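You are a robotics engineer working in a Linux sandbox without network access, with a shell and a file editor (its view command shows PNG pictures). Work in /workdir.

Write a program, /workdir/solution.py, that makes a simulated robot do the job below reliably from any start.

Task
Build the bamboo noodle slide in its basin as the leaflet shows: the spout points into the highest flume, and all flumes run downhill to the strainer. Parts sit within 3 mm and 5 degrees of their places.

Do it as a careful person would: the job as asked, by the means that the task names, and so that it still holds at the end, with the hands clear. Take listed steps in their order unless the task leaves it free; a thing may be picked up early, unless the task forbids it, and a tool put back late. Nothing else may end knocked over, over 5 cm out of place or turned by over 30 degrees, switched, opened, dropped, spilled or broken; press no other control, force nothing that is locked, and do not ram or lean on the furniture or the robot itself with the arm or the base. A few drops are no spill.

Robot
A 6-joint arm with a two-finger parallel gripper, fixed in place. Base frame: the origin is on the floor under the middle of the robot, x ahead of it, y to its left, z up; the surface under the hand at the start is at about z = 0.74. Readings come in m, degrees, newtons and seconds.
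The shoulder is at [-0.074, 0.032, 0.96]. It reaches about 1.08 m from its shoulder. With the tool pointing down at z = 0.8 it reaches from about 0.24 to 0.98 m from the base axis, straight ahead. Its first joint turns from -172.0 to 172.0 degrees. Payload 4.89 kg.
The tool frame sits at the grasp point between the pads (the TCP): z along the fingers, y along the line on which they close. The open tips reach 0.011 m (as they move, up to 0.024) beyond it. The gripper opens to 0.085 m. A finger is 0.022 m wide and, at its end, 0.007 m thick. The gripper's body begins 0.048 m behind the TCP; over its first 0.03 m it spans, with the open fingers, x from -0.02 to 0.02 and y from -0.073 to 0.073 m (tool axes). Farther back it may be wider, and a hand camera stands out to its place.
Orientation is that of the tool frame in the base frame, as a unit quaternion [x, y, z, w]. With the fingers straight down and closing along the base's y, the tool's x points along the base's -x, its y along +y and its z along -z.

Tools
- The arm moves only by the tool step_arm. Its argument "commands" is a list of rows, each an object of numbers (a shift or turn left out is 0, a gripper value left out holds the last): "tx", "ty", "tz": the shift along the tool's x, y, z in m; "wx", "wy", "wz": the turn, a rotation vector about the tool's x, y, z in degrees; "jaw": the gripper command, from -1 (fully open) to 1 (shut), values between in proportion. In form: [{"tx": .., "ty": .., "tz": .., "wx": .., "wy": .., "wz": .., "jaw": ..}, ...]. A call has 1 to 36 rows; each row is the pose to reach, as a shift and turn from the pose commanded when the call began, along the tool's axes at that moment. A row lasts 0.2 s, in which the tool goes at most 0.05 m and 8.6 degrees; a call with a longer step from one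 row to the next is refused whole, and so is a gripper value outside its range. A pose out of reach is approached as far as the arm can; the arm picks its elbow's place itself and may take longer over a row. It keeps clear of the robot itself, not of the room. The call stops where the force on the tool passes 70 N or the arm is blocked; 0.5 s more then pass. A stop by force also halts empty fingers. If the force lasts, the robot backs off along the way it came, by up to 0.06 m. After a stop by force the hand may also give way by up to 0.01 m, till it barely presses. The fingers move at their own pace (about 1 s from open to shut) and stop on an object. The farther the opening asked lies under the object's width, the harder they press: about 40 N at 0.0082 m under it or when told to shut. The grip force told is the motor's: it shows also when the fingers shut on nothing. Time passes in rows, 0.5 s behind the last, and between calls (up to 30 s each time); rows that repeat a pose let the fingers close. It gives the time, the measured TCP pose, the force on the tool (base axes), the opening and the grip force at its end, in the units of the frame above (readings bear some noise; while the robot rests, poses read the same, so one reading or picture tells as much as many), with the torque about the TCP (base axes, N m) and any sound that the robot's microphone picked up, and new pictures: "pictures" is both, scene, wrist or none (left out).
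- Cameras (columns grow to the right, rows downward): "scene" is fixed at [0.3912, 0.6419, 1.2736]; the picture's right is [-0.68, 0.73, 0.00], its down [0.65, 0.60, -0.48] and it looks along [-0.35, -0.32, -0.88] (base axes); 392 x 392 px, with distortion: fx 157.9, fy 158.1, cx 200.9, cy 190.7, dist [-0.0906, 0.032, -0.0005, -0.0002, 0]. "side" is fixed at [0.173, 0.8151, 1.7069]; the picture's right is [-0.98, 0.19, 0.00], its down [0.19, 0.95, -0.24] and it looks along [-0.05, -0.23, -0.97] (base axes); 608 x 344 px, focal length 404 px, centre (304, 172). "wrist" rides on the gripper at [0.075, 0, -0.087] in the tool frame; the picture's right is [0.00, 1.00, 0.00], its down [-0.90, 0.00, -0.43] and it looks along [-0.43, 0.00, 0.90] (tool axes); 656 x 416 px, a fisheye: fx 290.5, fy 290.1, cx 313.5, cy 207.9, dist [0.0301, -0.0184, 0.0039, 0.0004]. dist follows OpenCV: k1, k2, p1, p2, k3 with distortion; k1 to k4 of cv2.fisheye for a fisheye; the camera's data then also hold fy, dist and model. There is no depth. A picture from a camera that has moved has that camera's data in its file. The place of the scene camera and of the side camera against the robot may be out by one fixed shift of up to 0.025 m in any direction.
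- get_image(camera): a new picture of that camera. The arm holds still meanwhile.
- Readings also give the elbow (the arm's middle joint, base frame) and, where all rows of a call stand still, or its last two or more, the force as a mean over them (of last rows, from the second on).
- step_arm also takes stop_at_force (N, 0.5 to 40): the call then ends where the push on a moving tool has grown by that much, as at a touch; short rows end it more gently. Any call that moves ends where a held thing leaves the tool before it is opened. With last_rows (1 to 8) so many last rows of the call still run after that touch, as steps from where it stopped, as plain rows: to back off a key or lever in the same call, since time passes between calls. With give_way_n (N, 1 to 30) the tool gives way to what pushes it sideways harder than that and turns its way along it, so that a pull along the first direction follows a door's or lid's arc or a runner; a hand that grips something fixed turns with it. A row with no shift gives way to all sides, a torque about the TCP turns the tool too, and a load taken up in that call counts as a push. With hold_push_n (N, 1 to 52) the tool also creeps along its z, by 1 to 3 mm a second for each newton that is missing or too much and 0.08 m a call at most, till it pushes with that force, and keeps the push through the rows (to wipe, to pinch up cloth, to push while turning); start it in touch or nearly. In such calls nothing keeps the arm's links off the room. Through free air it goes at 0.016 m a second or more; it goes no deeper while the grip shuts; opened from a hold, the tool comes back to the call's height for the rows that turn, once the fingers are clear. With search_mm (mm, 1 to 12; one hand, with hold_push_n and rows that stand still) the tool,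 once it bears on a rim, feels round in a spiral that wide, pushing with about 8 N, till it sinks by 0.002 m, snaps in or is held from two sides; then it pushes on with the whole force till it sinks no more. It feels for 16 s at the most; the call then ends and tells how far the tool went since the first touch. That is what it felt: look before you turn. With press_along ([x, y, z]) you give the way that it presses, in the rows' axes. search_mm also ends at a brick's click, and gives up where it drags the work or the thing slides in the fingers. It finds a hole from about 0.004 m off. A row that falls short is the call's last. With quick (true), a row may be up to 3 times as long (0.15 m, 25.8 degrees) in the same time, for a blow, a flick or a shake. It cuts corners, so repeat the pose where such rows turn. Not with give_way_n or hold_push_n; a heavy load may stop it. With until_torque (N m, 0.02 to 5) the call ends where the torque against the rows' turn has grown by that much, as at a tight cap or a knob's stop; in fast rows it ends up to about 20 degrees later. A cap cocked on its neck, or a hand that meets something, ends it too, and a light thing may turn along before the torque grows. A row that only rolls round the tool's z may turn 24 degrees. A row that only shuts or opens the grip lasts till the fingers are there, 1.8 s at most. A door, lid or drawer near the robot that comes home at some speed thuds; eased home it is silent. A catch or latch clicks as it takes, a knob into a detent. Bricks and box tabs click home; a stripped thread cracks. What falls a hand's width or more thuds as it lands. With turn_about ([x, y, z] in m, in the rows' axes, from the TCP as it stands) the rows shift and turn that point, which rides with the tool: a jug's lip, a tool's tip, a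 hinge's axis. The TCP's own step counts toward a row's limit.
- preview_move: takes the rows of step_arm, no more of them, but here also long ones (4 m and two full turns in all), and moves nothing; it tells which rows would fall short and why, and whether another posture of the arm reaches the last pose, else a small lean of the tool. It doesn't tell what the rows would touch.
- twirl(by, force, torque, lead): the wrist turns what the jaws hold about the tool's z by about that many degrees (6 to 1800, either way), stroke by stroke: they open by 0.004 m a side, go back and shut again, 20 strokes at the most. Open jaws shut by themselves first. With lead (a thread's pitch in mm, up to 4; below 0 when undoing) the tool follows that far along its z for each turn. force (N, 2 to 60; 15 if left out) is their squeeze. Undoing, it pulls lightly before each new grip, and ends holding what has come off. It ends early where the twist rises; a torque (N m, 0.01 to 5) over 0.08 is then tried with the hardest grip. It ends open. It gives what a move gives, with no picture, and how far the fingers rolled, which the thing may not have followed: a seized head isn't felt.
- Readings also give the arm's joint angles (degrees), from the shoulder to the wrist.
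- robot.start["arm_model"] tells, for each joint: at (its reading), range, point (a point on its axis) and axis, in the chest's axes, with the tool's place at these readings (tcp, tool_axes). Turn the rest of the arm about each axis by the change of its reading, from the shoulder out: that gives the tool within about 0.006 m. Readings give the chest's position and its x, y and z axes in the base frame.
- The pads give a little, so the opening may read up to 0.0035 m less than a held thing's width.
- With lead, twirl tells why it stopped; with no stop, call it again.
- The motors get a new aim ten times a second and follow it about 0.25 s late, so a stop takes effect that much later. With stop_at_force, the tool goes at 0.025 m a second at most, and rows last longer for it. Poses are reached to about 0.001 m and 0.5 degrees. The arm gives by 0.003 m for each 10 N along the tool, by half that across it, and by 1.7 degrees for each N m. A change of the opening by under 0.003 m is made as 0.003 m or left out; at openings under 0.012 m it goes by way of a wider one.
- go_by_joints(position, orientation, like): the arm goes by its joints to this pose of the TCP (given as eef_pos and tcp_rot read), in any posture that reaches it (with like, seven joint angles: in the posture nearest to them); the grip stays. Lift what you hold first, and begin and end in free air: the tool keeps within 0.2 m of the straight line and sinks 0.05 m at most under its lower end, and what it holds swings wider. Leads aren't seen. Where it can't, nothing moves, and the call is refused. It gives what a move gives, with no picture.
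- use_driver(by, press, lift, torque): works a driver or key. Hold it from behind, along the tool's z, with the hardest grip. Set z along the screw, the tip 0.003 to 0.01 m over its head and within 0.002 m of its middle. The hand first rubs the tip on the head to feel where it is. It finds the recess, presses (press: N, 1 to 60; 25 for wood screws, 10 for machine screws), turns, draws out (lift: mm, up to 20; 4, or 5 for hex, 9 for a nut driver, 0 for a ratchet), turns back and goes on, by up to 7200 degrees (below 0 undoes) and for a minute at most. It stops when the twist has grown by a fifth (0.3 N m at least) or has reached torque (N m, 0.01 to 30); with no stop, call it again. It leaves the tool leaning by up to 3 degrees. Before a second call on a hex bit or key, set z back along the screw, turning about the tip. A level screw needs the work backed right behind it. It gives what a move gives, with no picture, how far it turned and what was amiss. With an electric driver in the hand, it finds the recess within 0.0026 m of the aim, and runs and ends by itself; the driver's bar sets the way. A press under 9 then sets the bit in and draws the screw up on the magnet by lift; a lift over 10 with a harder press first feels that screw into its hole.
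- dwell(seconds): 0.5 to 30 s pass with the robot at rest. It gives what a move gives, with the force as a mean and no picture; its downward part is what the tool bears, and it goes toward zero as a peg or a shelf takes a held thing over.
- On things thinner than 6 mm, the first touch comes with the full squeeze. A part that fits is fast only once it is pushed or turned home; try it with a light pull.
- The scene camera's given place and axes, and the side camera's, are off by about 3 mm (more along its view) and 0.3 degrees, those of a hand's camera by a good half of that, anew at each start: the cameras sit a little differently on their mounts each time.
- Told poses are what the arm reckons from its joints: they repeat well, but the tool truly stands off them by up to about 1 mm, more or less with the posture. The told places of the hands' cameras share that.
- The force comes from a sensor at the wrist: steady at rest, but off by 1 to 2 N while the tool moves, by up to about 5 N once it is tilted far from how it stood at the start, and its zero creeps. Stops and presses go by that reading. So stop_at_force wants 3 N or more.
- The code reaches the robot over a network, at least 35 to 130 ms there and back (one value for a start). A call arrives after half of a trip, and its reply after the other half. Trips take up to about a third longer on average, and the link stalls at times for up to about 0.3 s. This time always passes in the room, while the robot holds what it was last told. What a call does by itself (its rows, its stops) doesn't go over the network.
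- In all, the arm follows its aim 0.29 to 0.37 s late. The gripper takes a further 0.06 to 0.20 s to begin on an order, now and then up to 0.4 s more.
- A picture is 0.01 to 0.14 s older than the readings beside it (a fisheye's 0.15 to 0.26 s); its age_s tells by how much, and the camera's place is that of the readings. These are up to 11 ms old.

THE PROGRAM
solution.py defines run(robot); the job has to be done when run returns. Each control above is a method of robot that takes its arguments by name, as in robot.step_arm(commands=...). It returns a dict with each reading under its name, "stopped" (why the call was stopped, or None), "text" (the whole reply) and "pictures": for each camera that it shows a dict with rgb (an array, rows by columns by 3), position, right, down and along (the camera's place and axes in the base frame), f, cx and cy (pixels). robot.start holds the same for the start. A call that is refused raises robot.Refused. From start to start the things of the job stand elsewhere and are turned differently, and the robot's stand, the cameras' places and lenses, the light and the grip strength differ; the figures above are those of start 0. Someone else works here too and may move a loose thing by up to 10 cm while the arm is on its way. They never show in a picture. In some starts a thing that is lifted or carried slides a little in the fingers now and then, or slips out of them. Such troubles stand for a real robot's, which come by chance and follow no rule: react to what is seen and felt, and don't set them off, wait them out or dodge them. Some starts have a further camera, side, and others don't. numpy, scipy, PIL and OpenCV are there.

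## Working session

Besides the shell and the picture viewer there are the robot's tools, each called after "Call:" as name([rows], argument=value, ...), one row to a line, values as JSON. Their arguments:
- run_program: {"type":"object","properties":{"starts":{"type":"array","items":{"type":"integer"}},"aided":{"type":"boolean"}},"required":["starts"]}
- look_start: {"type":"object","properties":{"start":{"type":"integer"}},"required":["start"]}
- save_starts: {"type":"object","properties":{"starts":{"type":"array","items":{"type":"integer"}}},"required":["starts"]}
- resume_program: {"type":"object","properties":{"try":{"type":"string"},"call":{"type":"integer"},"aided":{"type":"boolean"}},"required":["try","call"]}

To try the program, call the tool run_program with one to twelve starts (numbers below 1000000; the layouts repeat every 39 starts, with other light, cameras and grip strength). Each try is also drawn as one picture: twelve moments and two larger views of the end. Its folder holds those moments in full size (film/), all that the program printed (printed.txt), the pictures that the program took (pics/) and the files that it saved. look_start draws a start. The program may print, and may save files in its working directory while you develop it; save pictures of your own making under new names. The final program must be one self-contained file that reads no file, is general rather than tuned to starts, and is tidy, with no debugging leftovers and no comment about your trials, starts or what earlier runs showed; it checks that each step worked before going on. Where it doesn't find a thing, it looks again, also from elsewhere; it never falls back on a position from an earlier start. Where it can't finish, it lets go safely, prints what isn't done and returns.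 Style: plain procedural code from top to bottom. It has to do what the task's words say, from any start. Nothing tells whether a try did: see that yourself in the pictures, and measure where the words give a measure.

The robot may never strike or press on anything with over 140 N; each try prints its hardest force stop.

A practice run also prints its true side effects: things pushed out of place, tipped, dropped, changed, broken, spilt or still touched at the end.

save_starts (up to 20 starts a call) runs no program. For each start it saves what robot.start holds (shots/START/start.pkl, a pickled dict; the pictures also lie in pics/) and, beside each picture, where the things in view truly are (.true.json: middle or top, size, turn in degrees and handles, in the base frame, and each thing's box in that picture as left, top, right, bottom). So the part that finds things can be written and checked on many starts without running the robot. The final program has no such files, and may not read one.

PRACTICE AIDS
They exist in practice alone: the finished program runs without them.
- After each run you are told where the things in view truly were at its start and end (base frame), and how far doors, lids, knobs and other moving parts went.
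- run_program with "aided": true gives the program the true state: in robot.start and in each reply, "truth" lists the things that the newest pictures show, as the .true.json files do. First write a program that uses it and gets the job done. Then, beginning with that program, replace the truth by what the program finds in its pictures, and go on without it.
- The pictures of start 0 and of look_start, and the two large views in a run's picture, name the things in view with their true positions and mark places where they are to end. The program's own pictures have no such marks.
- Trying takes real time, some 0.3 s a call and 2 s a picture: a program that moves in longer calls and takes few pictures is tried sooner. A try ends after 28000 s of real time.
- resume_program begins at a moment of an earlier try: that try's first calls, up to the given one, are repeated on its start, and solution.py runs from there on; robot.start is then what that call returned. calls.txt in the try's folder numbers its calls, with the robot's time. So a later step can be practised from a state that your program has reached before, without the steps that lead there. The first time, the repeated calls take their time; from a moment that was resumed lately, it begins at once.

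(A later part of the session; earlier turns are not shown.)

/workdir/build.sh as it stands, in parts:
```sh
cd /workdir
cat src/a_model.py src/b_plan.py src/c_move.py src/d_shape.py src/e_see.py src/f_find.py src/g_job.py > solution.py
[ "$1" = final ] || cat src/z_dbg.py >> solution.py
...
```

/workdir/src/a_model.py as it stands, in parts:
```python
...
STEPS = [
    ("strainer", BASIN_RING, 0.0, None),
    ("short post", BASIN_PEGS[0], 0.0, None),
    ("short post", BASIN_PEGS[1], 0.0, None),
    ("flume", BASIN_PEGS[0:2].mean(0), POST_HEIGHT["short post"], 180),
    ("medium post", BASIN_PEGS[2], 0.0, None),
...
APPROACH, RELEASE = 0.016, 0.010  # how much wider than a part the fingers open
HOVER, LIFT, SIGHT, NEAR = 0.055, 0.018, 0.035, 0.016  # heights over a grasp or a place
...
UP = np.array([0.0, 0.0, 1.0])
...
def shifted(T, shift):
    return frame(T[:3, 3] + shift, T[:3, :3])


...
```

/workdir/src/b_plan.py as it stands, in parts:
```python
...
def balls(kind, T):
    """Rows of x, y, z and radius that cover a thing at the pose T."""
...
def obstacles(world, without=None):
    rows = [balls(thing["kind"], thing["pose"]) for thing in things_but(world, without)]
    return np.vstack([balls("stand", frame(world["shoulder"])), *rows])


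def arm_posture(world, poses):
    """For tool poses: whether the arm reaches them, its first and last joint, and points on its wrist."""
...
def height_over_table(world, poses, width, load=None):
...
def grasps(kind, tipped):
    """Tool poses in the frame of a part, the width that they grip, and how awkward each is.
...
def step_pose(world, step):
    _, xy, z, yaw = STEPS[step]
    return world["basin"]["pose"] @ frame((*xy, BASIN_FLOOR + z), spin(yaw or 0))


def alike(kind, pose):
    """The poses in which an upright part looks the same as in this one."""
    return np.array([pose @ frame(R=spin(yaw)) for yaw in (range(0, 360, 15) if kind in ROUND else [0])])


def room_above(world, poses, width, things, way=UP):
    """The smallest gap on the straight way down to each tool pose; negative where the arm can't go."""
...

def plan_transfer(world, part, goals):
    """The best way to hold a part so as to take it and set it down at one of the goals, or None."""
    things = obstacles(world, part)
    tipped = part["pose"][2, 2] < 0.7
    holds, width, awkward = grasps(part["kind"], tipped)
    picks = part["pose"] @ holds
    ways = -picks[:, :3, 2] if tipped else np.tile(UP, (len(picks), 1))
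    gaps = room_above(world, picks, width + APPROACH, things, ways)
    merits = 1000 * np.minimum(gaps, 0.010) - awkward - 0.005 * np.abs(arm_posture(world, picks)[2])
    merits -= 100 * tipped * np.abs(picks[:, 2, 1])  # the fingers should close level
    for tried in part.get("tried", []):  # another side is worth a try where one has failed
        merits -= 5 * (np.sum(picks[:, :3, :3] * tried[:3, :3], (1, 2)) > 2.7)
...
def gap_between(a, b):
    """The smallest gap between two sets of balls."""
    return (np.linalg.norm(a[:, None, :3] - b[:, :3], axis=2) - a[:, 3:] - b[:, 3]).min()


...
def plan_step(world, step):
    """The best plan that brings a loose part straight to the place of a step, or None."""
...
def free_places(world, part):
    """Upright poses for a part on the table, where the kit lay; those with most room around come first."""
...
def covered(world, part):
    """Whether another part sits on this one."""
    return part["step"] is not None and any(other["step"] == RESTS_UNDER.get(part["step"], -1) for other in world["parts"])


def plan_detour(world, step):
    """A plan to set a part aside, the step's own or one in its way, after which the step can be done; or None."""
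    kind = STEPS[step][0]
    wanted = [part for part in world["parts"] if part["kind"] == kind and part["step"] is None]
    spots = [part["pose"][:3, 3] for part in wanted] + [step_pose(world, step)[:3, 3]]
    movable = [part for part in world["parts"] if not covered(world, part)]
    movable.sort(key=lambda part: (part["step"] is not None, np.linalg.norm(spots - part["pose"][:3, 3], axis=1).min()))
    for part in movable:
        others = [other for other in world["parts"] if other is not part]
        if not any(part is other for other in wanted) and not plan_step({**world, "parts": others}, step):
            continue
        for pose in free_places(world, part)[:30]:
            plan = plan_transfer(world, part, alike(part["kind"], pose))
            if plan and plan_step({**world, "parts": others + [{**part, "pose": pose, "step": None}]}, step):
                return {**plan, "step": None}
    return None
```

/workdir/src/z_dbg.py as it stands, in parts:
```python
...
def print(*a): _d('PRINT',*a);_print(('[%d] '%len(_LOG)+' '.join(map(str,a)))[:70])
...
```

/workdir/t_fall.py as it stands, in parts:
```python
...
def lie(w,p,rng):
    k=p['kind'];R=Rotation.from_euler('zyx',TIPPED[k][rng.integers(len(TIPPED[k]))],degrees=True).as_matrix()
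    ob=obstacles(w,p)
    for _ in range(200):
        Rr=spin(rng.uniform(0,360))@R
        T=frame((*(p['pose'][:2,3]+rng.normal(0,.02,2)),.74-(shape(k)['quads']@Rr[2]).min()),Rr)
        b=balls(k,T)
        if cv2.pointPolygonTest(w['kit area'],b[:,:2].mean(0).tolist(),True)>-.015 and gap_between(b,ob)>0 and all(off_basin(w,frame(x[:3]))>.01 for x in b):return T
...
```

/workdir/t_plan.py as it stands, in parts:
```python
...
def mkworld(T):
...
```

```bash
cd /workdir && cat src/f_find.py src/g_job.py
```

```text
# ---------------------------------------------------------------- finding things
def where_posts_show(picture, table):
    """Roughly where the scene camera sees green parts, or None."""
    rows, columns = np.nonzero(likeness(without_cast(picture["rgb"], True))[..., GREEN] > 0.9)
    rays = (np.outer((columns - picture["cx"]) / picture["f"], picture["right"])
            + np.outer((rows - picture["cy"]) / picture["f"], picture["down"]) + picture["along"])
    rays = rays[rays[:, 2] < -0.1]
    places = picture["position"] + rays * (table + 0.04 - picture["position"][2]) / rays[:, 2:]
    places = places[np.linalg.norm(places[:, :2], axis=1) < 0.9]
    return np.median(places, axis=0) if len(places) > 30 else None


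def basin_guesses(view, table):
    """Poses at which a white ring and pegs show in a picture, with how well they do."""
    pitch = 0.002
    grid = plane_grid(view["pose"][:3, 3], 0.45, pitch, table + BASIN_FLOOR + 0.005)
    pixels = project(view, grid).astype(np.float32)
    light = np.log(cv2.remap(view["light"], pixels, None, cv2.INTER_LINEAR) + 10)
    bright = cv2.GaussianBlur(light, (0, 0), 0.8) - cv2.GaussianBlur(light, (0, 0), 3)
    bright = ramp(bright, 0, 0.08) * pick_pixels(view["likes"][..., 0] * view["free"], pixels)
    thin = cv2.dilate(bright, np.ones((2, 2)))
    ring = sum(np.roll(layer, -np.rint(p[1::-1] / pitch).astype(int), (0, 1)) * sign / 24
               for layer, radius, sign in ((thin, 0.0274, 1), (bright, 0.019, -1)) for p in circle(radius, 0, 24))
    peaks = np.argwhere((ring == ndimage.maximum_filter(ring, 15)) & (ring > 0.35))
    spots = cv2.blur(bright, (3, 3))
    spots = cv2.dilate(spots, np.ones((3, 3))) - cv2.blur(bright, (13, 13))
    yaws = np.arange(0, 360, 1.5)
    offsets = (BASIN_PEGS - BASIN_RING) @ spin(yaws)[:, :2, :2].transpose(0, 2, 1) / pitch
    guesses = []
    for row, column in peaks:
        pegs = pick_pixels(spots, offsets + (column, row)).mean(1)
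        R = spin(yaws[np.argmax(pegs)])
        guesses.append((ring[row, column] * pegs.max(), frame((*(grid[row, column, :2] - R[:2, :2] @ BASIN_RING), table), R)))
    return guesses


def find_basin(views, table):
    guesses = [(score, pose, view) for view in views for score, pose in basin_guesses(view, table) if score > 0.2]
    for score, pose, view in sorted(guesses, key=lambda guess: -guess[0])[:4]:
        basin = {"kind": "basin", "pose": pose}
        fit([view], [basin], [], (8, 8, 4, 0.5, 0.5, 4), (5, 4, 3, 2))
        if score * judge([view], basin, [])[2] > 0.18:
            return {"kind": "basin", "pose": frame((*basin["pose"][:2, 3], table), spin(heading(basin["pose"][:3, 0])))}
    return None


def find_leaflet(views, basin):
    """The sheet leans behind one of the basin's long sides: its white margin stands out from the table."""
    def contrast(poses, points, inward):
        total = 0
        for view in views:
            inside, outside = (project(view, (points + side * inward) @ poses[:, :3, :3].transpose(0, 2, 1)
                                       + poses[:, None, :3, 3]) for side in (0.004, -0.005))
            light, plain = view["light"], view["likes"][..., 0] * view["free"]
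            step = np.clip((pick_pixels(light, inside) - pick_pixels(light, outside)) / 20, -1, 1)
            total = total + np.mean(step * pick_pixels(plain, inside) * pick_pixels(plain, outside), axis=1)
        return total / len(views)

    slope = np.array([0, 0.589, 0.808])
    poses = np.array([basin["pose"] @ frame(R=spin(side)) @ frame((0, distance, 0), spin(yaw)) for side in (0, 180)
                      for distance in np.arange(0.115, 0.22, 0.002) for yaw in np.arange(-15, 15.1, 0.75)])
    scores = contrast(poses, np.outer(np.linspace(-0.14, 0.14, 40), (1, 0, 0)), slope)
    if scores.max() < 0.25:
        return None
    poses = np.array([poses[np.argmax(scores)] @ frame((x, 0, 0)) for x in np.arange(-0.12, 0.12, 0.002)])
    sides = np.array([(x, 0, 0) + s * slope for x in (-0.21, 0.21) for s in np.linspace(0.005, 0.09, 12)])
    scores = (contrast(poses, sides, -np.sign(sides) * (1, 0, 0))
              + 3 * contrast(poses, np.outer(np.linspace(-0.21, 0.21, 106), (1, 0, 0)), slope))
    return {"kind": "leaflet", "pose": poses[np.argmax(scores)]}


def unexplained(view, known):
    """For each pixel and colour: positive where it speaks for a part not yet known, negative where against."""
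    drawing = draw(view, known, known)
    colours = drawing["colours"][drawing["faces"]]
    taken = cv2.dilate(((colours > 0) & (colours < WHITE)).astype(np.uint8), np.ones((3, 3)))
    plain = view["likes"][..., :1]
    evidence = 1.3 * view["likes"] - 0.7 * plain - 0.3
    evidence[..., :1] = 1 - 2 * plain
    return evidence * (view["free"] & (taken == 0))[..., None]


def search(world, views, kind, tilt):
    """The part of this kind and tilt that best accounts for what the known things leave unexplained, or None."""
    model, known = shape(kind), things_but(world)
    evidence = [unexplained(view, known) for view in views]
    probes = np.searchsorted(np.cumsum(model["areas"]), (np.arange(90) + 0.5) / 90 * model["areas"].sum())
    middle = np.average(model["middles"], 0, model["areas"])
    R = Rotation.from_euler("zyx", tilt, degrees=True).as_matrix()
    height = (R[2] @ middle - (model["quads"] @ R[2]).min()) * UP
    cells = plane_grid((0, 0), 0.45, 0.005, 0).reshape(-1, 3)
    cells[np.all(np.abs(cells[:, :2]) < BASIN_SIZE / 2, axis=1), 2] = BASIN_FLOOR
    cells = apply(world["basin"]["pose"], cells) + height
    votes = [pick_pixels(cv2.dilate(e[..., 0], np.ones((5, 5))), project(view, cells))
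             for view, e in zip(views, evidence)]
    cells = cells[(np.sum(votes, 0) > 0.5) & (np.sum(votes, 0) > 0.3 * np.sum(np.abs(votes), 0))]
    guesses = []
    for yaw in [] if len(cells) == 0 else range(0, 360, 10) if any(tilt) or kind not in ROUND else [0]:
        T = frame(R=spin(yaw) @ R) @ frame(-middle)
        points = cells[:, None] + apply(T, model["middles"][probes])
        normals, colours = model["normals"][probes] @ T[:3, :3].T, model["colours"][probes]
        scores = np.zeros(len(cells))
        for view, e in zip(views, evidence):
            facing = np.maximum(unit(view["pose"][:3, 3] - cells) @ normals.T, 0)
            votes = pick_pixels(e, project(view, points))[:, np.arange(len(probes)), colours]
            scores += np.sum(np.maximum(votes, may_glare(colours, normals) - 1.0) * facing, 1)
        guesses.append((scores.max(), shifted(T, cells[np.argmax(scores)])))
    best, tried = None, []
    for score, pose in sorted(guesses, key=lambda guess: -guess[0]):
        if score < 0.75 * max(guess[0] for guess in guesses) or score <= 0 or len(tried) == 6:
            break
        if any(np.abs(pose - other)[:3, :3].max() < 0.45 and np.abs(pose - other)[:3, 3].max() < 0.04 for other in tried):
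            continue
        tried.append(pose)
        part = {"kind": kind, "pose": pose, "step": None}
        fit(views, [part], known, FALLEN if any(tilt) else STANDING, (7, 5, 3, 2), frame(apply(pose, middle)))
        pixels, coloured, outlined = judge(views, part, known)
        part["rating"] = coloured * outlined
        if pixels > 300 and coloured > 0.6 and outlined > 0.4 and (best is None or part["rating"] > best["rating"]):
            best = part
    return best


# ---------------------------------------------------------------- looking
def look(robot, world):
    reply = robot.step_arm(commands=[{"tx": 0.0}], pictures="wrist")
    take_in(world, reply)
    return make_view(reply, world["mount"])


def look_from(robot, world, site, stands):
    """Pictures from some stands, given as x, y, z and the hand's turn in a frame; or from as near them as can be."""
    views = []
    for x, y, z, yaw in stands:
        for share, more in [(share, more) for share in (1, 0.75, 0.5, 0) for more in (0, 25, -25)]:
            goal = site @ frame((x * share, y * share, z), spin(yaw + more - 90) @ FINGERS_DOWN)
            if clearance(world, goal[None], OPEN, obstacles(world))[0] > 0.02 and travel(robot, world, goal, OPEN):
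                views.append(look(robot, world))
                break
    return views


def work_site(world):
    """The basin's frame, turned so that y points to the leaflet."""
    pose = world["basin"]["pose"]
    behind = world["leaflet"] and pose[:3, 1] @ world["leaflet"]["pose"][:3, 1] < 0
    return pose @ frame(R=spin(180 if behind else 0))


def on_table(world, part):
    return part["pose"][2, 2] > 0.999 and abs(part["pose"][2, 3] - world["table"]) < 0.003


def refit(world, views, part, spread, reaches=(7, 5, 3, 2), axes=None):
    """Fits a part anew near where it is thought to be.  False, and no change, where it doesn't show there.

    Edges pull it in from nearby only.  As long as the fit is not a good one, it starts over from farther off.
    """
    others = things_but(world, part)
    axes = part["pose"] if axes is None else axes
    spread = np.array([*spread[:5], 0 if part["kind"] in ROUND else spread[5]])
    rng = np.random.default_rng(0)
    best, (pixels, coloured, outlined) = part, (0, 0, 0)
    for tries in range(20):
        leaps = rng.normal(0, spread * (1, 1, 1, 2.5, 2.5, 2.5), (4, 6)) * (rng.random((4, 6)) < 0.6)
        trials = [{**part, "pose": axes @ motion(leap) @ np.linalg.inv(axes) @ best["pose"]} for leap in leaps]
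        scores = [n * (share - 0.5) * (1 + found) for n, share, found in
                  (judge(views[:2], trial, others) for trial in trials if tries)]
        trial = trials[np.argmax(scores)] if tries else dict(part)
        trial["doubt"] = fit(views, [trial], others, spread, reaches, axes)[1]
        verdict = judge(views, trial, others)
        if not tries or verdict[0] > 0.6 * pixels and verdict[1] * verdict[2] > coloured * outlined + 0.02:
            best, (pixels, coloured, outlined) = trial, verdict
        if coloured * outlined > 0.8 - 0.01 * tries:
            break
    shows = pixels > 100 and coloured > 0.45 and outlined > 0.45
    if shows:
        part.update(best, rating=coloured * outlined)
    return shows


def rated(world, views, kind, pose):
    """A part of this kind near a pose, if the pictures show one there; else None."""
    part = {"kind": kind, "pose": pose, "step": None}
    return part if refit(world, views, part, SEATED) else None


def refit_loose(world, views, part):
    return refit(world, views, part, STANDING if on_table(world, part) else FALLEN)


def refit_slide(world, views, spread=(1.5, 1.5, 0, 0, 0, 0.5), reaches=(3, 2, 2), mount_spread=(0,) * 6):
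    """Fits the basin and all that is built in it as one, and the camera's mount if that is given a spread."""
    group = [world["basin"]] + [part for part in world["parts"] if part["step"] is not None]
    world["mount"] = world["mount"] @ fit(views, group, things_but(world, *group), spread, reaches, None, mount_spread)[0]
    return judge(views, world["basin"], things_but(world, world["basin"]))


def check_parts(world, view):
    """A part that is gone from its place may stand anywhere, also in the arm's way."""
    for part in world["parts"]:
        if part is not world["held"]:
            pixels, coloured, _ = judge([view], part, things_but(world, part))
            if pixels > 500 and coloured < 0.3:
                raise Setback(f"the {part['kind']} is gone from its place")


def is_seated(world, part, step):
    off = np.linalg.inv(step_pose(world, step)) @ part["pose"]
    turned = 0 if part["kind"] in ROUND else abs(heading(off[:3, 0]))
    return np.linalg.norm(off[:3, 3]) < 0.0027 and angle_between(off[:3, 2], UP) < 3 and turned < 3.5


def book_in(world, part, step):
    """Counts a part as built in if it sits at the place of a step."""
    part["step"] = step if is_seated(world, part, step) else None
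    if part["step"] is not None:
        part["pose"] = step_pose(world, step)
    return part["step"] is not None


def open_steps(world):
    return [step for step in range(len(STEPS)) if all(part["step"] != step for part in world["parts"])]


def missing(world):
    return [kind for kind in BY_SIZE for _ in range(sum(step[0] == kind for step in STEPS)
                                                    - sum(part["kind"] == kind for part in world["parts"]))]


def locate_basin(robot, world):
    """Looks down from high up, first where the scene camera sees the kit, until the basin shows."""
    if world["tool"][2, 3] < world["table"] + HIGH:
        rise(robot, world, world["table"] + HIGH - world["tool"][2, 3])
    spots = [world["tool"][:3, 3]]
    hint = where_posts_show(robot.start["pictures"]["scene"], world["table"])
    if hint is not None:
        spots = [hint, (hint + spots[0]) / 2] + spots
    yaw = heading(world["tool"][:3, 0]) + 90
    for spot in spots:
        for more in (0, 90, -90, 180):
            views = look_from(robot, world, frame((*spot[:2], world["table"])), [(0, 0, HIGH, yaw + more)])
            world["basin"] = find_basin(views, world["table"])
            if world["basin"]:
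                return
    raise Setback("the basin was not found")


def locate_leaflet(robot, world):
    site = world["basin"]["pose"]
    if (heading(site[:3, 0]) - heading(world["tool"][:3, 0])) % 360 > 180:
        site = site @ frame(R=spin(180))
    for yaws in ((0, 180), (90, -90), (30, 150)):
        views = look_from(robot, world, site, [(0, 0, HIGH, yaw) for yaw in yaws])
        refit_slide(world, views, (8, 8, 0, 0, 0, 3), (6, 4, 3, 2), MOUNT)
        world["leaflet"] = find_leaflet(views, world["basin"]) if views else None
        if world["leaflet"]:
            return


def find_missing(world, views):
    """Searches the pictures for the parts that are not accounted for: standing, tipped over or at their steps."""
    for kind in missing(world):
        finds = [search(world, views, kind, (0, 0, 0))]
        steps = [step for step in open_steps(world) if STEPS[step][0] == kind]
        if world["kit area"] is not None:
            finds += [search(world, views, kind, tilt) for tilt in TIPPED[kind]]
            finds += [rated(world, views, kind, step_pose(world, step)) for step in steps]
        part = max(filter(None, finds), key=lambda part: part["rating"] + 0.1 * part["pose"][2, 2], default=None)
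        if part:
            world["parts"].append(part)
            any(book_in(world, part, step) for step in steps)


def survey(robot, world):
    """Looks the table over, checks what is known and finds what is missing.  Returns the pictures."""
    views = look_from(robot, world, work_site(world), OVERVIEW)
    refit_slide(world, views, (3, 3, 0, 0, 0, 1), (5, 3, 2))
    for part in sorted(world["parts"], key=lambda part: -part["pose"][2, 3]):
        if covered(world, part):
            continue
        if not (refit_loose(world, views, part) if part["step"] is None else refit(world, views, part, SEATED)):
            forget(world, part)
        elif part["step"] is not None:
            book_in(world, part, part["step"])
    find_missing(world, views)
    for stands in SECOND_LOOKS:
        if missing(world):
            more = look_from(robot, world, work_site(world), stands)
            find_missing(world, more)
            views += more
    return views


def calibrate(robot, world, views):
    """Seen from close by with the hand turned three ways, the basin tells how the camera sits on its mount."""
    views = views + look_from(robot, world, work_site(world), CLOSE_LOOKS)
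    refit_slide(world, views, (5, 5, 0, 0, 0, 2), (5, 3, 2, 2), MOUNT)
    for part in world["parts"]:
        refit_loose(world, views, part)
    footprints = [balls(thing["kind"], thing["pose"])[:, :2] for thing in things_but(world, world["leaflet"])]
    world["kit area"] = cv2.convexHull(np.vstack(footprints).astype(np.float32))


# ---------------------------------------------------------------- taking and setting down
def take(robot, world, plan):
    """Grips the part of a plan and lifts it.  False where it stands elsewhere, so that a new plan is needed."""
    part, hold, way = plan["part"], plan["hold"], plan["way"]
    planned = part["pose"]
    if not travel(robot, world, shifted(planned @ hold, HOVER * way), plan["width"] + APPROACH):
        raise Setback(f"there is no way to the {part['kind']}")
    view = look(robot, world)
    part["tried"] = [*part.get("tried", []), world["tool"]]
    refit_loose(world, [view], part)
    check_parts(world, view)
    if np.abs(balls(part["kind"], part["pose"]) - balls(part["kind"], planned)).max() > 0.005:
        part["tried"] = []
        return False
    hover = shifted(part["pose"] @ hold, HOVER * way)
    glide(robot, world, hover)
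    if not feel_down(robot, world, HOVER, 5, way):
        refit_loose(world, [look(robot, world)], part)
        if np.linalg.norm((part["pose"] @ hold - world["tool"])[:3, 3]) < 0.004:
            in_hand = np.linalg.inv(world["tool"]) @ part["pose"]
            set_opening(robot, world, 0)
            if abs(world["opening"] - plan["width"]) < 0.003:
                world.update({"held": part, "in hand": in_hand, "grip": world["opening"], "origin": part["pose"]})
                part["step"] = None
                rise(robot, world, LIFT)
                return True
            set_opening(robot, world, plan["width"] + APPROACH)
    glide(robot, world, hover)
    raise Setback(f"the fingers did not get round the {part['kind']}")


def measure(robot, world):
    """Finds how the held part sits in the fingers, and where the basin is, in one picture."""
    part, view = world["held"], look(robot, world)
    closing, axis = world["tool"][:3, 1], part["pose"][:3, 2]
    axis = unit(axis - closing * (axis @ closing))
    pads = apply(world["tool"], (tip_travel(world["grip"]) - 0.008) * UP)
    axes = frame(pads, np.column_stack([np.cross(closing, axis), closing, axis]))
    spread = (3, 1, 3, 0.5, 4, 1 if part["kind"] == "flume" else 8)
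    if refit(world, [view], part, spread, (12, 8, 5, 3, 2), axes) and part["doubt"][4] < 0.9:
        world["in hand"] = np.linalg.inv(world["tool"]) @ part["pose"]
    part["pose"] = world["tool"] @ world["in hand"]
    refit_slide(world, [view])


def over(world, goal, height):
    """The tool pose that has the held part straight over a goal, which is given in the basin's frame."""
    return shifted(world["basin"]["pose"] @ goal @ np.linalg.inv(world["in hand"]), height * UP)


def carry(robot, world, goals):
    """Brings the held part over one of the goals, and returns that one in the basin's frame; or None."""
    goals = np.linalg.inv(world["basin"]["pose"]) @ goals
    for tries in range(4):
        best = best_goal(world, world["basin"]["pose"] @ goals, np.linalg.inv(world["in hand"]), world["grip"],
                         obstacles(world, world["held"]), world["tool"])
        if best is None:
            return None
        goal = np.linalg.inv(world["basin"]["pose"]) @ best[0]
        off = np.linalg.inv(over(world, goal, SIGHT)) @ world["tool"]
        if tries and np.linalg.norm(off[:3, 3]) < 0.006 and np.trace(off[:3, :3]) > 2.997:
            return goal
        if not travel(robot, world, over(world, goal, SIGHT)):
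            return None
        measure(robot, world)
    return None


def seat(robot, world, goal):
    """Lowers the held part onto its goal and presses it home.  Where it lands on a peg's top, it tries beside."""
    for nudge in NUDGES:
        glide(robot, world, over(world, goal, NEAR))
        measure(robot, world)
        glide(robot, world, shifted(over(world, goal, NEAR), nudge))
        if feel_down(robot, world, NEAR + 0.008, 8) and (world["tool"] - over(world, goal, 0))[2, 3] > 0.0015:
            feel_down(robot, world, 0.015, 12)
        measure(robot, world)
        if abs((world["tool"] - over(world, goal, 0))[2, 3]) < 0.003:
            return True
        rise(robot, world, max((over(world, goal, NEAR) - world["tool"])[2, 3], 0.005))
    return False


def aim_spout(robot, world, goal):
    """A press may roll the cup between the pads: turns it back on its peg."""
    cup = world["held"]["pose"]
    off = heading(cup[:3, 0]) - heading((world["basin"]["pose"] @ goal)[:3, 0])
    if abs(wrap(off)) > 1:
        glide(robot, world, cup @ frame(R=spin(-off)) @ np.linalg.inv(world["in hand"]))


def let_go(robot, world):
    world["held"] = None
    set_opening(robot, world, world["grip"] + RELEASE)
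    rise(robot, world, HOVER)


def put_back(robot, world):
    """Sets the held part down where it came from or on a free place; failing that, lowers it where it is."""
    part = world["held"]
    for goals in [world["origin"][None]] + [alike(part["kind"], pose) for pose in free_places(world, part)[:8]]:
        goal = carry(robot, world, goals)
        if goal is not None:
            glide(robot, world, over(world, goal, SIGHT))
            break
    feel_down(robot, world, world["tool"][2, 3] - world["table"], 5)
    let_go(robot, world)


def transfer(robot, world, plan):
    """Carries out a plan, and checks in a picture that the part ends where it should."""
    part, step = plan["part"], plan["step"]
    if not take(robot, world, plan):
        return
    goal = carry(robot, world, plan["goals"])
    if goal is None or not seat(robot, world, goal):
        raise Setback(f"the {part['kind']} could not be set in its place")
    if part["kind"] == "spout cup" and step is not None:
        aim_spout(robot, world, goal)
    let_go(robot, world)
    part["pose"] = world["basin"]["pose"] @ goal
    view = look(robot, world)
    refit_slide(world, [view])
    if not refit(world, [view], part, STANDING if step is None else SEATED):
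        raise Setback(f"the {part['kind']} did not stay where it was put")
    if step is not None and not book_in(world, part, step):
        part["step"] = step
        raise Setback(f"the {part['kind']} may not sit right")
    check_parts(world, view)


# ---------------------------------------------------------------- the job
def work(robot, world):
    """Does what is due next.  True once all steps are done and a last look has borne that out."""
    if world["held"]:
        put_back(robot, world)
    if world["basin"] is None:
        locate_basin(robot, world)
        locate_leaflet(robot, world)
    if world["unsure"] or not open_steps(world):
        views = survey(robot, world)
        if world["kit area"] is None:
            calibrate(robot, world, views)
        world["unsure"] = False
        if not open_steps(world):
            return True
    step = open_steps(world)[0]
    plan = plan_step(world, step) or plan_detour(world, step)
    if plan is None:
        raise Setback(f"no {STEPS[step][0]} can be brought to its place")
    transfer(robot, world, plan)
    return False


def withdraw(robot, world):
    """Leaves the hand empty, open and well above the table."""
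    if world["held"]:
        put_back(robot, world)
    if world["basin"]:
        look_from(robot, world, work_site(world), [(0, -0.1, HIGH, 0)])


def run(robot):
    start = robot.start
    world = {"table": TABLE_HEIGHT, "shoulder": np.add(start["chest position"], start["arm_model"]["point"][0]),
             "mount": np.eye(4), "basin": None, "leaflet": None, "kit area": None, "parts": [], "held": None,
             "unsure": True}
    take_in(world, start)
    in_a_row = 0
    for _ in range(5 * len(STEPS)):
        try:
            if work(robot, world):
                break
            in_a_row = 0
        except Setback as setback:
            print(f"Setback: {setback}.")
            world["unsure"] = True
            in_a_row += 1
            if in_a_row == 6:
                break
    for _ in range(2):
        try:
            withdraw(robot, world)
            break
        except Setback as setback:
            print(f"Setback: {setback}.")
    if open_steps(world):
        print("Not done:", ", ".join(f"step {step + 1} ({STEPS[step][0]})" for step in open_steps(world)))
```

```bash
cd /workdir && cat t_fall2.py; echo ------; cat t_plan.py; echo ------; cat src/z_dbg.py src/z_drop.py; echo -----; cat mkres.py ev.py; ls runs | tail -20
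```

```text
from t_fall import *
for s in map(int,sys.argv[1:]):
    rng=np.random.default_rng(s);w=mkworld(truth(s));out=[];t0=time.time()
    for i,(k,_,_,yaw) in enumerate(STEPS):
        for n in range(4):
            c=plan_step(w,i) or plan_detour(w,i)
            p=c['part']
            if c['step'] is not None:
                w2=copy.deepcopy(w);q=w2['parts'][[x is p for x in w['parts']].index(True)];T=lie(w2,q,rng)
                if T is not None:
                    q['pose']=T;w2['parts']=[x for x in w2['parts'] if x is q or x['kind']!=k or x['step'] is not None]
                    d=plan_step(w2,i) or plan_detour(w2,i)
                    if not d:
                        holds,width,_=grasps(k,True);P=T@holds;low=height_over_table(w2,P,width+APPROACH)>.003;g=arm_posture(w2,P)[0]
                        gp=room_above(w2,P,width+APPROACH,obstacles(w2,q),-P[:,:3,2])
                        out.append('%s:%d/%d/%d'%(k[:2],low.sum(),(low&g).sum(),(gp>.002).sum()))
            p['pose']=c['goal'];p['step']=c['step'];w['tool']=shifted(c['goal']@c['hold'],UP*HOVER)
            if c['step'] is not None:break
    print(s,' '.join(out),'%.0fs'%(time.time()-t0),flush=True)
------
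import sys,time
for f in('a_model','b_plan'): exec(open(f'src/{f}.py').read())
from tab2 import things as truth
NAMES={'short':'short post','medium':'medium post','tall':'tall post','riser':'riser','flume':'flume','cup':'spout cup','strainer':'strainer','basin':'basin','leaflet':'leaflet'}
def conv(t):
    k=[v for n,v in NAMES.items() if n in t['name']][0]
    R=spin(t['yaw']);p=np.array(t['centre']);p[2]=t['foot_top_z'][0]
    if k=='spout cup':p=p-R[:,0]*.0145
    if k=='leaflet':p=p-R[:,1]*.0965
    return dict(kind=k,pose=frame(p,R),step=None)
def mkworld(T):
    T=[conv(t) for t in T]
    w=dict(shoulder=np.array([.06,0,.96]),table=.74)
    w['basin']=[t for t in T if t['kind']=='basin'][0]
    w['parts']=[t for t in T if t['kind'] in WIDTH]
    L=[t for t in T if t['kind']=='leaflet']
    B=w['basin']['pose'];y=heading(B[:3,0]);y=y if wrap(y)<0 else y+180
    if not L: L=[dict(kind='leaflet',pose=frame(B[:3,3]+spin(y)[:,1]*.135,spin(y)))]
    w['leaflet']=L[0];w['tool']=frame(B[:3,3]+UP*.3,spin(y-90)@FINGERS_DOWN)
    w['kit area']=cv2.convexHull(np.vstack([balls(t['kind'],t['pose'])[:,:2] for t in w['parts']+[w['basin']]]).astype(np.float32))
    return w
def play(w):
    out=[]
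    for i,(k,_,_,yaw) in enumerate(STEPS):
        for n in range(4):
            c=plan_step(w,i) or plan_detour(w,i)
            if not c:
                out.append(k+' FAIL');return out
            p=c['part'];lean=round(angle_between(-(p['pose']@c['hold'])[:3,2],UP));p['pose']=c['goal'];p['step']=c['step'];w['tool']=shifted(c['goal']@c['hold'],UP*HOVER)
            if c['step'] is None: out.append('[aside %s]'%p['kind'])
            else: out.append('%d'%c['merit']+('/%d'%lean if lean else ''));break
    return out
if __name__=='__main__':
  for s in map(int,sys.argv[1:]) if sys.argv[1:] else range(39):
    w=mkworld(truth(s));t0=time.time()
    print(s,' '.join(play(w)),'%.0fs'%(time.time()-t0),flush=True)
------


# ================================================================ DEBUG
import pickle as _pk, time as _tm, traceback as _tb, sys as _sys, copy as _cp
_L0=_sys._getframe().f_lineno;_OUT=[];_LOG=[];_W=[None];_TR=[None];_print=print
def _d(*a): _OUT.append(' '.join(map(str,a)))
def print(*a): _d('PRINT',*a);_print(('[%d] '%len(_LOG)+' '.join(map(str,a)))[:70])
def _mv(T): return np.round(np.r_[T[:3,3]*1000,Rotation.from_matrix(T[:3,:3]).as_rotvec(degrees=True)],1).tolist()
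_NAMES={'short':'short post','medium':'medium post','tall':'tall post','riser':'riser','flume':'flume','cup':'spout cup','strainer':'strainer','basin':'basin','leaflet':'leaflet'}
def _conv(t):
    k=([v for n,v in _NAMES.items() if n in t['name']]+[t['name']])[0]
    R=spin(t['yaw']);p=np.array(t['centre']);p[2]=t['foot_top_z'][0]
    if k=='spout cup':p=p-R[:,0]*.0145
    if k=='leaflet':p=p-R[:,1]*.0965
    return dict(kind=k,pose=frame(p,R),tilt=t['tilt'])
def _err(t):
    C=[u for u in (_TR[0] or []) if u['kind']==t['kind']]
    if not C:return ''
    c=min(C,key=lambda u:np.linalg.norm((u['pose']-t['pose'])[:3,3]))
    return 'err %s %s tilt %s/%.1f'%(np.round((t['pose']-c['pose'])[:3,3]*1000,1).tolist(),'' if t['kind'] in ROUND else round(float(wrap(heading(t['pose'][:3,0])-heading(c['pose'][:3,0]))),1),c['tilt'],angle_between(t['pose'][:3,2],UP))
_STD=('time_s','eef_pos','tcp_rot','ft_force','ft_torque','gripper_width','grip_force','joint angles','elbow','chest position','chest axes','mean force',"joints allow a turn about the tool's z of")
_take_in=take_in
def take_in(world,o):
    _W[0]=world
    tag='<'.join([f.name for f in _tb.extract_stack() if f.name in _TAGS and f.lineno<_L0][::-1][:3])
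    e={k:v for k,v in o.items() if k!='pictures'};e['tag']=tag
    if o.get('pictures'):
        e['pictures']={c:{**p,'rgb':cv2.imencode('.png',np.ascontiguousarray(p['rgb']),[cv2.IMWRITE_PNG_COMPRESSION,1])[1]} for c,p in o['pictures'].items()}
        e['world']=_cp.deepcopy(world)
        if o.get('truth'):_TR[0]=[_conv(t) for t in o['truth']]
    _LOG.append(e)
    extra=[l[:70] for l in o['text'].split('\n') if l.split(':')[0] not in _STD and 'picture' not in l]
    _d('%3d %.1f'%(len(_LOG)-1,o['time_s']),tag,o['eef_pos'],'F',o['ft_force'],'w',o['gripper_width'],extra or '',o['stopped'] or '')
    _take_in(world,o)
_TAGS={'look','look_from','glide','feel_down','rise','travel','set_opening','take','measure','carry','seat','let_go','put_back','transfer','survey','calibrate','locate_basin','locate_leaflet'}
_judge=judge
_refit=refit
def refit(world,views,part,*a,**k):
    p=part['pose'];r=_refit(world,views,part,*a,**k)
    _d('      refit',part['kind'],r,'%d %.2f %.2f'%_judge(views,part,things_but(world,part)),'d',_mv(np.linalg.inv(p)@part['pose']),_err(part));return r
_refit_slide=refit_slide
def refit_slide(world,views,*a,**k):
    p=world['basin']['pose'];r=_refit_slide(world,views,*a,**k)
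    _d('      slide','%d %.2f %.2f'%r,np.array(_mv(np.linalg.inv(p)@world['basin']['pose']))[[0,1,5]].tolist(),_err(world['basin']),('mount',_mv(world['mount'])) if len(a)>2 else '');return r
_search=search
def search(world,views,kind,tilt):
    t=_tm.process_time();r=_search(world,views,kind,tilt)
    _d('      search',kind,tilt if any(tilt) else '','%.1fs'%(_tm.process_time()-t),(np.round(r['pose'][:3,3],3).tolist(),round(float(r['rating']),2),_err(r)) if r else None);return r
_transfer=transfer
def transfer(robot,world,plan):
    _d('STEP',plan['step'],plan['part']['kind'],'merit %.1f'%plan['merit'],'lean',round(angle_between(-(plan['part']['pose']@plan['hold'])[:3,2],UP)),round(angle_between(-(plan['goal']@plan['hold'])[:3,2],UP)))
    if plan['step'] is None:_print('[%d] aside'%len(_LOG),plan['part']['kind'])
    return _transfer(robot,world,plan)
_feel_down=feel_down
def feel_down(robot,world,*a):
    r=_feel_down(robot,world,*a)
    f=_sys._getframe(1)
    if f.f_code.co_name=='seat':_d('      depth',np.round((world['tool']-over(world,f.f_locals['goal'],0))[:3,3]*1000,1).tolist(),'nudge',f.f_locals['nudge']*1000)
    return r
_run=run
def run(robot):
    try:_run(robot)
    except BaseException:
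        _d(_tb.format_exc());raise
    finally:
        _d('cpu %.0f'%_tm.process_time())
        _pk.dump(_LOG,open('log.pkl','wb'));open('dbg.txt','w').write('\n'.join(_OUT)+'\n')
_take=take;_rng=np.random.default_rng(int(_tm.time()));_DROPS=set(_rng.choice(12,4,replace=False).tolist())
def take(robot,world,plan):
    r=_take(robot,world,plan)
    if r and plan['step'] in _DROPS:
        _DROPS.discard(plan['step']);part=world['held'];k=part['kind']
        for n in range(20):
            a=_rng.uniform(0,360);ang={'riser':12,'tall post':16,'medium post':25,'flume':35}.get(k,48)
            R=turn(spin(0 if k=='flume' else a)[:,0]*_rng.choice([-1,1]),ang)
            if travel(robot,world,shifted(world['origin']@frame(R=R),.03*UP)@np.linalg.inv(world['in hand'])):break
        _d('DROP',k);_print('[%d] DROP'%len(_LOG),k[:5])
        world['held']=None;forget(world,part);set_opening(robot,world,world['grip']+.02);rise(robot,world,.05)
        raise Setback('')
    return r
-----
"""python mkres.py RUN IDX script.py : solution.py = sources + script (defines run(robot), has WORLD) + debug wrapper"""
import sys,pickle,base64,zlib
L=pickle.load(open(f'runs/{sys.argv[1]}/log.pkl','rb'));w=L[int(sys.argv[2])]['world']
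s=''.join(open(f'src/{f}.py').read() for f in('a_model','b_plan','c_move','d_shape','e_see','f_find','g_job'))
s=s.replace('    world = {"table"','    world = WORLD or {"table"')
s+='\nimport pickle,base64,zlib\nWORLD=pickle.loads(zlib.decompress(base64.b64decode(%r)))\n'%base64.b64encode(zlib.compress(pickle.dumps(w)))
s+=(open(sys.argv[3]).read() if sys.argv[3:] else '')+open('src/z_dbg.py').read()
open('solution.py','w').write(s)
"""python ev.py RUNPREFIX: per-run summary from the logs"""
import glob,sys,re,pickle
import numpy as np
for d in sorted(glob.glob(f'runs/{sys.argv[1]}_*'),key=lambda d:int(d.split('start')[1])):
    try:T=open(d+'/dbg.txt').read().split('\n')
    except Exception as e: print(d,e);continue
    out=[];step=None;last=None
    for i,l in enumerate(T):
        if l.startswith('STEP'):step=l.split()[1]
        m=re.match(r'\s+depth \[(.*?)\]',l)
        if m and abs(float(m[1].split(',')[2]))>2.5 and 'depth' not in T[i+2]:out.append(f'{step}:perch{m[1].split(",")[2]}')
        m=re.match(r'\s+refit (.*?) (True|False) (\d+) (\S+) (\S+) d \[(.*?)\](.*)',l)
        if m:
            dd=np.array(eval(m[6]));tag=[x for x in T[max(i-14,0):i] if re.match(r' *\d+ \d',x)][-1:] or ['0 0 ?'];tag=tag[0].split()
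            if m[2]=='False':out.append(f'{step}:[{tag[0]}]NO {m[1][:5]} {m[3]} {m[4]} {m[5]}')
            elif 'measure' in tag[2] and (np.abs(dd[3:]).max()>2 or np.abs(dd[:3]).max()>3.5):out.append(f'{step}:slid{np.abs(dd[:3]).max():.0f}mm/{np.abs(dd[3:]).max():.0f}d')
            elif 'measure' not in tag[2] and np.abs(dd[:3]).max()>6:out.append(f'{step}:[{tag[0]}]moved {m[1][:5]} {np.abs(dd[:3]).max():.0f}')
        if 'left the tool' in l:out.append(f'{step}:[{l.split()[0]}]SLIP z{float(l.split("]")[0].split(",")[-1])-.74:.3f}')
        if 'search' in l and 'None' in l:out.append(f'{step}:miss {l.split()[1]}')
    print(d.split('_')[1],T[-2],' '.join(out)[:420])
013_start20
014_start12
014_start16
014_start17
014_start18
014_start19
014_start2
014_start21
014_start22
014_start23
014_start24
014_start6
014_start8
015_start6
016_start23
016_start25
016_start26
016_start28
016_start30
016_start31
```

```bash
cd /workdir && cat t_fall.py && python - <<'E'
import re
s=open('src/b_plan.py').read()
i=s.index('def plan_detour')
s=s[:i]+'''def plan_detour(world, step):
    """A plan to set a part aside, the step's own or one in its way, after which the step can be done; or None."""
    kind = STEPS[step][0]
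    wanted = [part for part in world["parts"] if part["kind"] == kind and part["step"] is None]
    spots = [part["pose"][:3, 3] for part in wanted] + [step_pose(world, step)[:3, 3]]
    movable = [part for part in world["parts"] if not covered(world, part)]
    movable.sort(key=lambda part: (part["step"] is not None, np.linalg.norm(spots - part["pose"][:3, 3], axis=1).min()))
    for part in movable:
        others = [other for other in world["parts"] if other is not part]
        if not any(part is other for other in wanted) and not plan_step({**world, "parts": others}, step):
            continue
        for pose in free_places(world, part)[:30]:
            plan = plan_transfer(world, part, alike(part["kind"], pose))
            if plan and plan_step({**world, "parts": others + [{**part, "pose": pose, "step": None}]}, step):
                return {**plan, "step": None}
    return None


def plan_clearing(world, step):
    """A plan to stand a fallen part of a step up anywhere, or else to take a loose part away from it; or None."""
    loose = [part for part in world["parts"] if part["step"] is None]
    for wanted in [part for part in loose if part["kind"] == STEPS[step][0]]:
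        space = balls(wanted["kind"], wanted["pose"])
        gaps = [gap_between(space, balls(part["kind"], part["pose"])) for part in loose]
        for gap, part in sorted(zip(gaps, loose), key=lambda entry: entry[0]):
            if part is wanted:
                places = free_places(world, part)[::5] if is_tipped(part) else []
            else:
                places = [pose for pose in (free_places(world, part) if gap < 0.09 else [])
                          if gap_between(space, balls(part["kind"], pose)) > 0.11]
            for pose in places[:20]:
                plan = plan_transfer(world, part, alike(part["kind"], pose))
                if plan:
                    return {**plan, "step": None}
    return None
'''
s=s.replace('''def plan_transfer(world, part, goals):''','''def is_tipped(part):
    return part["pose"][2, 2] < 0.7


def plan_transfer(world, part, goals):''').replace('''tipped = part["pose"][2, 2] < 0.7''','''tipped = is_tipped(part)''')
open('src/b_plan.py','w').write(s)
s=open('src/g_job.py').read()
s=s.replace("plan_step(world, step) or plan_detour(world, step)","plan_step(world, step) or plan_detour(world, step) or plan_clearing(world, step)")
open('src/g_job.py','w').write(s)
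E
cat > t_fall3.py <<'E'
from t_fall import *
def P(w,i):return plan_step(w,i) or plan_detour(w,i) or plan_clearing(w,i)
for s in map(int,sys.argv[1:]):
    rng=np.random.default_rng(s);w=mkworld(truth(s));out=[];t0=time.time()
    for i,(k,_,_,yaw) in enumerate(STEPS):
        for n in range(4):
            c=P(w,i)
            p=c['part']
            if c['step'] is not None:
                w2=copy.deepcopy(w);q=w2['parts'][[x is p for x in w['parts']].index(True)];T=lie(w2,q,rng)
                if T is not None:
                    q['pose']=T;w2['parts']=[x for x in w2['parts'] if x is q or x['kind']!=k or x['step'] is not None]
                    for m in range(7):
                        d=P(w2,i)
                        if not d or d['step'] is not None:break
                        d['part']['pose']=d['goal'];d['part']['step']=None;w2['tool']=shifted(d['goal']@d['hold'],UP*HOVER)
                    if not d or d['step'] is None:
                        holds,width,_=grasps(k,True);Q=T@holds;low=height_over_table(w2,Q,width+APPROACH)>.003;g=arm_posture(w2,Q)[0]
                        gp=room_above(w2,Q,width+APPROACH,obstacles(w2,q),-Q[:,:3,2])
                        out.append('%s:X%d(%d/%d/%d)'%(k[:2],m,low.sum(),(low&g).sum(),(gp>.002).sum()))
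                    else: out.append('%s:%d'%(k[:2],m))
            p['pose']=c['goal'];p['step']=c['step'];w['tool']=shifted(c['goal']@c['hold'],UP*HOVER)
            if c['step'] is not None:break
    print(s,' '.join(out),'%.0fs'%(time.time()-t0),flush=True)
E
export OMP_NUM_THREADS=1 OPENBLAS_NUM_THREADS=1; (timeout 560 python t_fall3.py 0 1 2 > /tmp/a.txt 2>&1 &) ; timeout 560 python t_fall3.py 3 4 5 > /tmp/b.txt 2>&1; sleep 5; cat /tmp/a.txt /tmp/b.txt
```

```text
from t_plan import *
exec(open('src/d_shape.py').read())
import copy
def lie(w,p,rng):
    k=p['kind'];R=Rotation.from_euler('zyx',TIPPED[k][rng.integers(len(TIPPED[k]))],degrees=True).as_matrix()
    ob=obstacles(w,p)
    for _ in range(200):
        Rr=spin(rng.uniform(0,360))@R
        T=frame((*(p['pose'][:2,3]+rng.normal(0,.02,2)),.74-(shape(k)['quads']@Rr[2]).min()),Rr)
        b=balls(k,T)
        if cv2.pointPolygonTest(w['kit area'],b[:,:2].mean(0).tolist(),True)>-.015 and gap_between(b,ob)>0 and all(off_basin(w,frame(x[:3]))>.01 for x in b):return T
if __name__=='__main__':
  for s in map(int,sys.argv[1:]):
    rng=np.random.default_rng(s);w=mkworld(truth(s));out=[];t0=time.time()
    for i,(k,_,_,yaw) in enumerate(STEPS):
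        for n in range(4):
            c=plan_step(w,i) or plan_detour(w,i)
            p=c['part']
            if c['step'] is not None:
                w2=copy.deepcopy(w);q=w2['parts'][[x is p for x in w['parts']].index(True)];T=lie(w2,q,rng)
                if T is not None:
                    q['pose']=T;w2['parts']=[x for x in w2['parts'] if x is q or x['kind']!=k or x['step'] is not None]+[{**x,'kind':x['kind']} for x in []]
                    t1=time.time();d=plan_step(w2,i);tag='D'
                    if not d:d=plan_detour(w2,i);tag='a' if d and d['part'] is q else 'o' if d else 'FAIL'
                    out.append(k[:2]+':'+tag+('(%.0fs)'%(time.time()-t1) if time.time()-t1>20 else ''))
            p['pose']=c['goal'];p['step']=c['step'];w['tool']=shifted(c['goal']@c['hold'],UP*HOVER)
            if c['step'] is not None:break
    print(s,' '.join(out),'%.0fs'%(time.time()-t0),flush=True)
0 st:0 sh:X3(17/17/0) sh:1 fl:X0(5/5/0) me:1 me:2 fl:0 ta:0 ta:0 fl:X0(5/2/0) ri:0 sp:1 20s
1 st:0 sh:0 sh:2 fl:X0(5/0/0) me:0 me:0 fl:0 ta:0 ta:0 fl:X0(5/0/0) ri:0 sp:X0(19/8/6) 16s
3 st:X1(42/2/1) sh:0 sh:1 fl:X0(5/0/0) me:1 me:0 fl:0 ta:1 ta:0 fl:0 ri:0 sp:0 15s
4 st:0 sh:0 sh:0 fl:0 me:0 me:0 fl:X0(5/5/0) ta:0 ta:0 fl:0 ri:0 sp:0 11s
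5 st:0 sh:1 sh:1 fl:X1(5/0/0) me:0 me:0 fl:0 ta:0 ta:0 fl:X0(5/0/0) ri:0 sp:1 23s
```

```bash
cd /workdir && cat /tmp/a.txt | tail -2; grep -n "PRINT\|DROP\|search\|STEP" runs/016_start28/dbg.txt | cut -c1-150 | sed -n 12,60p; grep "survey" runs/016_start28/dbg.txt | grep "look<" | cut -c1-40 | tr '\n' ';' | cut -c1-900
```

```text
1 st:0 sh:0 sh:2 fl:X0(5/0/0) me:0 me:0 fl:0 ta:0 ta:0 fl:X0(5/0/0) ri:0 sp:X0(19/8/6) 16s
2 st:1 sh:X2(17/9/0) sh:1 fl:1 me:2 me:0 fl:0 ta:0 ta:0 fl:X0(5/5/0) ri:1 sp:0 26s
34:      search short post  0.2s ([0.289, 0.318, 0.74], 0.85, 'err [-0.7, -1.0, -0.0]  tilt 0/0.0')
55:STEP 0 strainer merit 20.9 lean 0 0
66:DROP strainer
69:PRINT Setback: .
93:      search flume  1.5s None
94:      search flume (0, 0, 78) 1.6s ([0.345, 0.731, 0.753], 0.61, 'err [2.5, -25.2, 22.6] 168.5 tilt 78/77.5')
95:      search flume (0, 0, -78) 1.6s ([0.351, 0.732, 0.752], 0.82, 'err [7.7, -23.9, 22.4] -0.4 tilt 78/77.7')
99:      search strainer  0.2s ([0.188, 0.819, 0.74], 0.82, 'err [0.1, -1.5, 0.0]  tilt 0/0.0')
100:      search strainer (0, 90, 0) 1.5s ([0.19, 0.8, 0.764], 0.64, 'err [1.9, -21.2, 24.2]  tilt 0/100.9')
102:STEP 0 strainer merit 20.9 lean 0 0
131:STEP 1 short post merit 20.1 lean 0 0
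143:DROP short post
146:PRINT Setback: .
170:      search short post  0.2s ([0.341, 0.279, 0.74], 0.34, 'err [-1.1, 4.7, 3.0]  tilt 90/0.0')
171:      search short post (0, 90, 0) 1.1s ([0.345, 0.292, 0.753], 0.81, 'err [2.7, 17.5, 15.8]  tilt 90/90.4')
174:STEP 1 short post merit 8.5 lean 24 24
184:PRINT Setback: the fingers did not get round the short post.
209:STEP 1 short post merit 5.4 lean 12 12
219:PRINT Setback: the fingers did not get round the short post.
244:STEP 1 short post merit -1.4 lean 24 24
254:PRINT Setback: the fingers did not get round the short post.
258:PRINT Not done: step 2 (short post), step 3 (short post), step 4 (flume), step 5 (medium post), step 6 (medium post), step 7 (flume), step 8 (tall
 11 28.3 look<look_from<survey [0.3726, ; 13 31.5 look<look_from<survey [0.2129, ; 15 34.7 look<look_from<survey [0.2341, ; 17 37.9 look<look_from<survey [0.2143, ; 19 41.1 look<look_from<survey [0.3745, ; 39 117.1 look<look_from<survey [0.3732,; 41 120.3 look<look_from<survey [0.2134,; 43 123.5 look<look_from<survey [0.2342,; 45 126.7 look<look_from<survey [0.2146,; 47 129.9 look<look_from<survey [0.3748,; 78 223.7 look<look_from<survey [0.3731,; 80 226.9 look<look_from<survey [0.2134,; 82 230.1 look<look_from<survey [0.233, ; 84 233.3 look<look_from<survey [0.214, ; 86 236.5 look<look_from<survey [0.3743,; 96 277.2 look<look_from<survey [0.3734,; 98 280.5 look<look_from<survey [0.213, ;100 283.6 look<look_from<survey [0.2334,;102 286.9 look<look_from<survey [0.214, ;104 290.0 look<look_from<survey [0.3739,;114 323.5 look<look_from<survey [0.3723,;116 326.7 look<look_from<survey [0.2137
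```

```bash
cd /workdir && python mkres.py 016_start28 78 && python -c "import solution" && echo ok
```

```text
ok
```

Call:
resume_program(try="016_start28", call=78, aided=true)

```text
start 28: the program ran to its end; ended at 498 s after 116 calls; force stops 0; side effects: none; picture: runs/017_start28/film.png
truly, at the start (base frame, m): somen slide basin middle [0.334, 0.561, 0.75], turned -90.0 degrees; short bamboo post middle [0.416, 0.338, 0.759], turned 21.0 degrees; short bamboo post middle [0.29, 0.319, 0.759], turned -64.0 degrees; bamboo flume middle [0.153, 0.554, 0.765], turned -84.0 degrees; medium bamboo post middle [0.154, 0.367, 0.78], turned -153.0 degrees; medium bamboo post middle [0.426, 0.395, 0.78], turned 45.0 degrees; bamboo flume middle [0.335, 0.746, 0.765], turned 4.0 degrees; tall bamboo post middle [0.264, 0.393, 0.801], turned -51.0 degrees; tall bamboo post middle [0.36, 0.317, 0.801], turned -89.0 degrees; bamboo flume middle [0.418, 0.824, 0.765], turned -7.0 degrees; bamboo riser middle [0.405, 0.285, 0.829], turned -87.0 degrees; spout cup middle [0.14, 0.706, 0.763], turned 66.0 degrees; noodle strainer middle [0.196, 0.807, 0.757], turned -22.0 degrees; slide leaflet middle [0.584, 0.552, 0.873], turned -91.0 degrees
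truly, at the end (base frame, m): somen slide basin middle [0.334, 0.561, 0.751], turned -90.0 degrees; short bamboo post middle [0.266, 0.483, 0.767], turned 66.0 degrees; short bamboo post middle [0.342, 0.274, 0.753], turned -9.0 degrees; bamboo flume middle [0.153, 0.554, 0.765], turned -84.0 degrees; medium bamboo post middle [0.154, 0.367, 0.78], turned -153.0 degrees; medium bamboo post middle [0.426, 0.395, 0.78], turned 45.0 degrees; bamboo flume middle [0.343, 0.756, 0.757], turned 19.0 degrees; tall bamboo post middle [0.264, 0.393, 0.801], turned -51.0 degrees; tall bamboo post middle [0.214, 0.352, 0.801], turned -75.0 degrees; bamboo flume middle [0.418, 0.824, 0.765], turned -7.0 degrees; bamboo riser middle [0.214, 0.802, 0.829], turned -44.0 degrees; spout cup middle [0.14, 0.706, 0.763], turned 66.0 degrees; noodle strainer middle [0.271, 0.62, 0.765], turned -44.0 degrees; slide leaflet middle [0.584, 0.552, 0.873], turned -91.0 degrees
[29] aside tall post
[47] aside riser
[65] Setback: no short post can be brought to its place.
[75] Setback: no short post can be brought to its place.
[85] Setback: no short post can be brought to its place.
[95] Setback: no short post can be brought to its place.
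[105] Setback: no short post can be brought to its place.
[115] Setback: no short post can be brought to its place.
[117] Not done: step 3 (short post), step 4 (flume), step 5 (medium po
```

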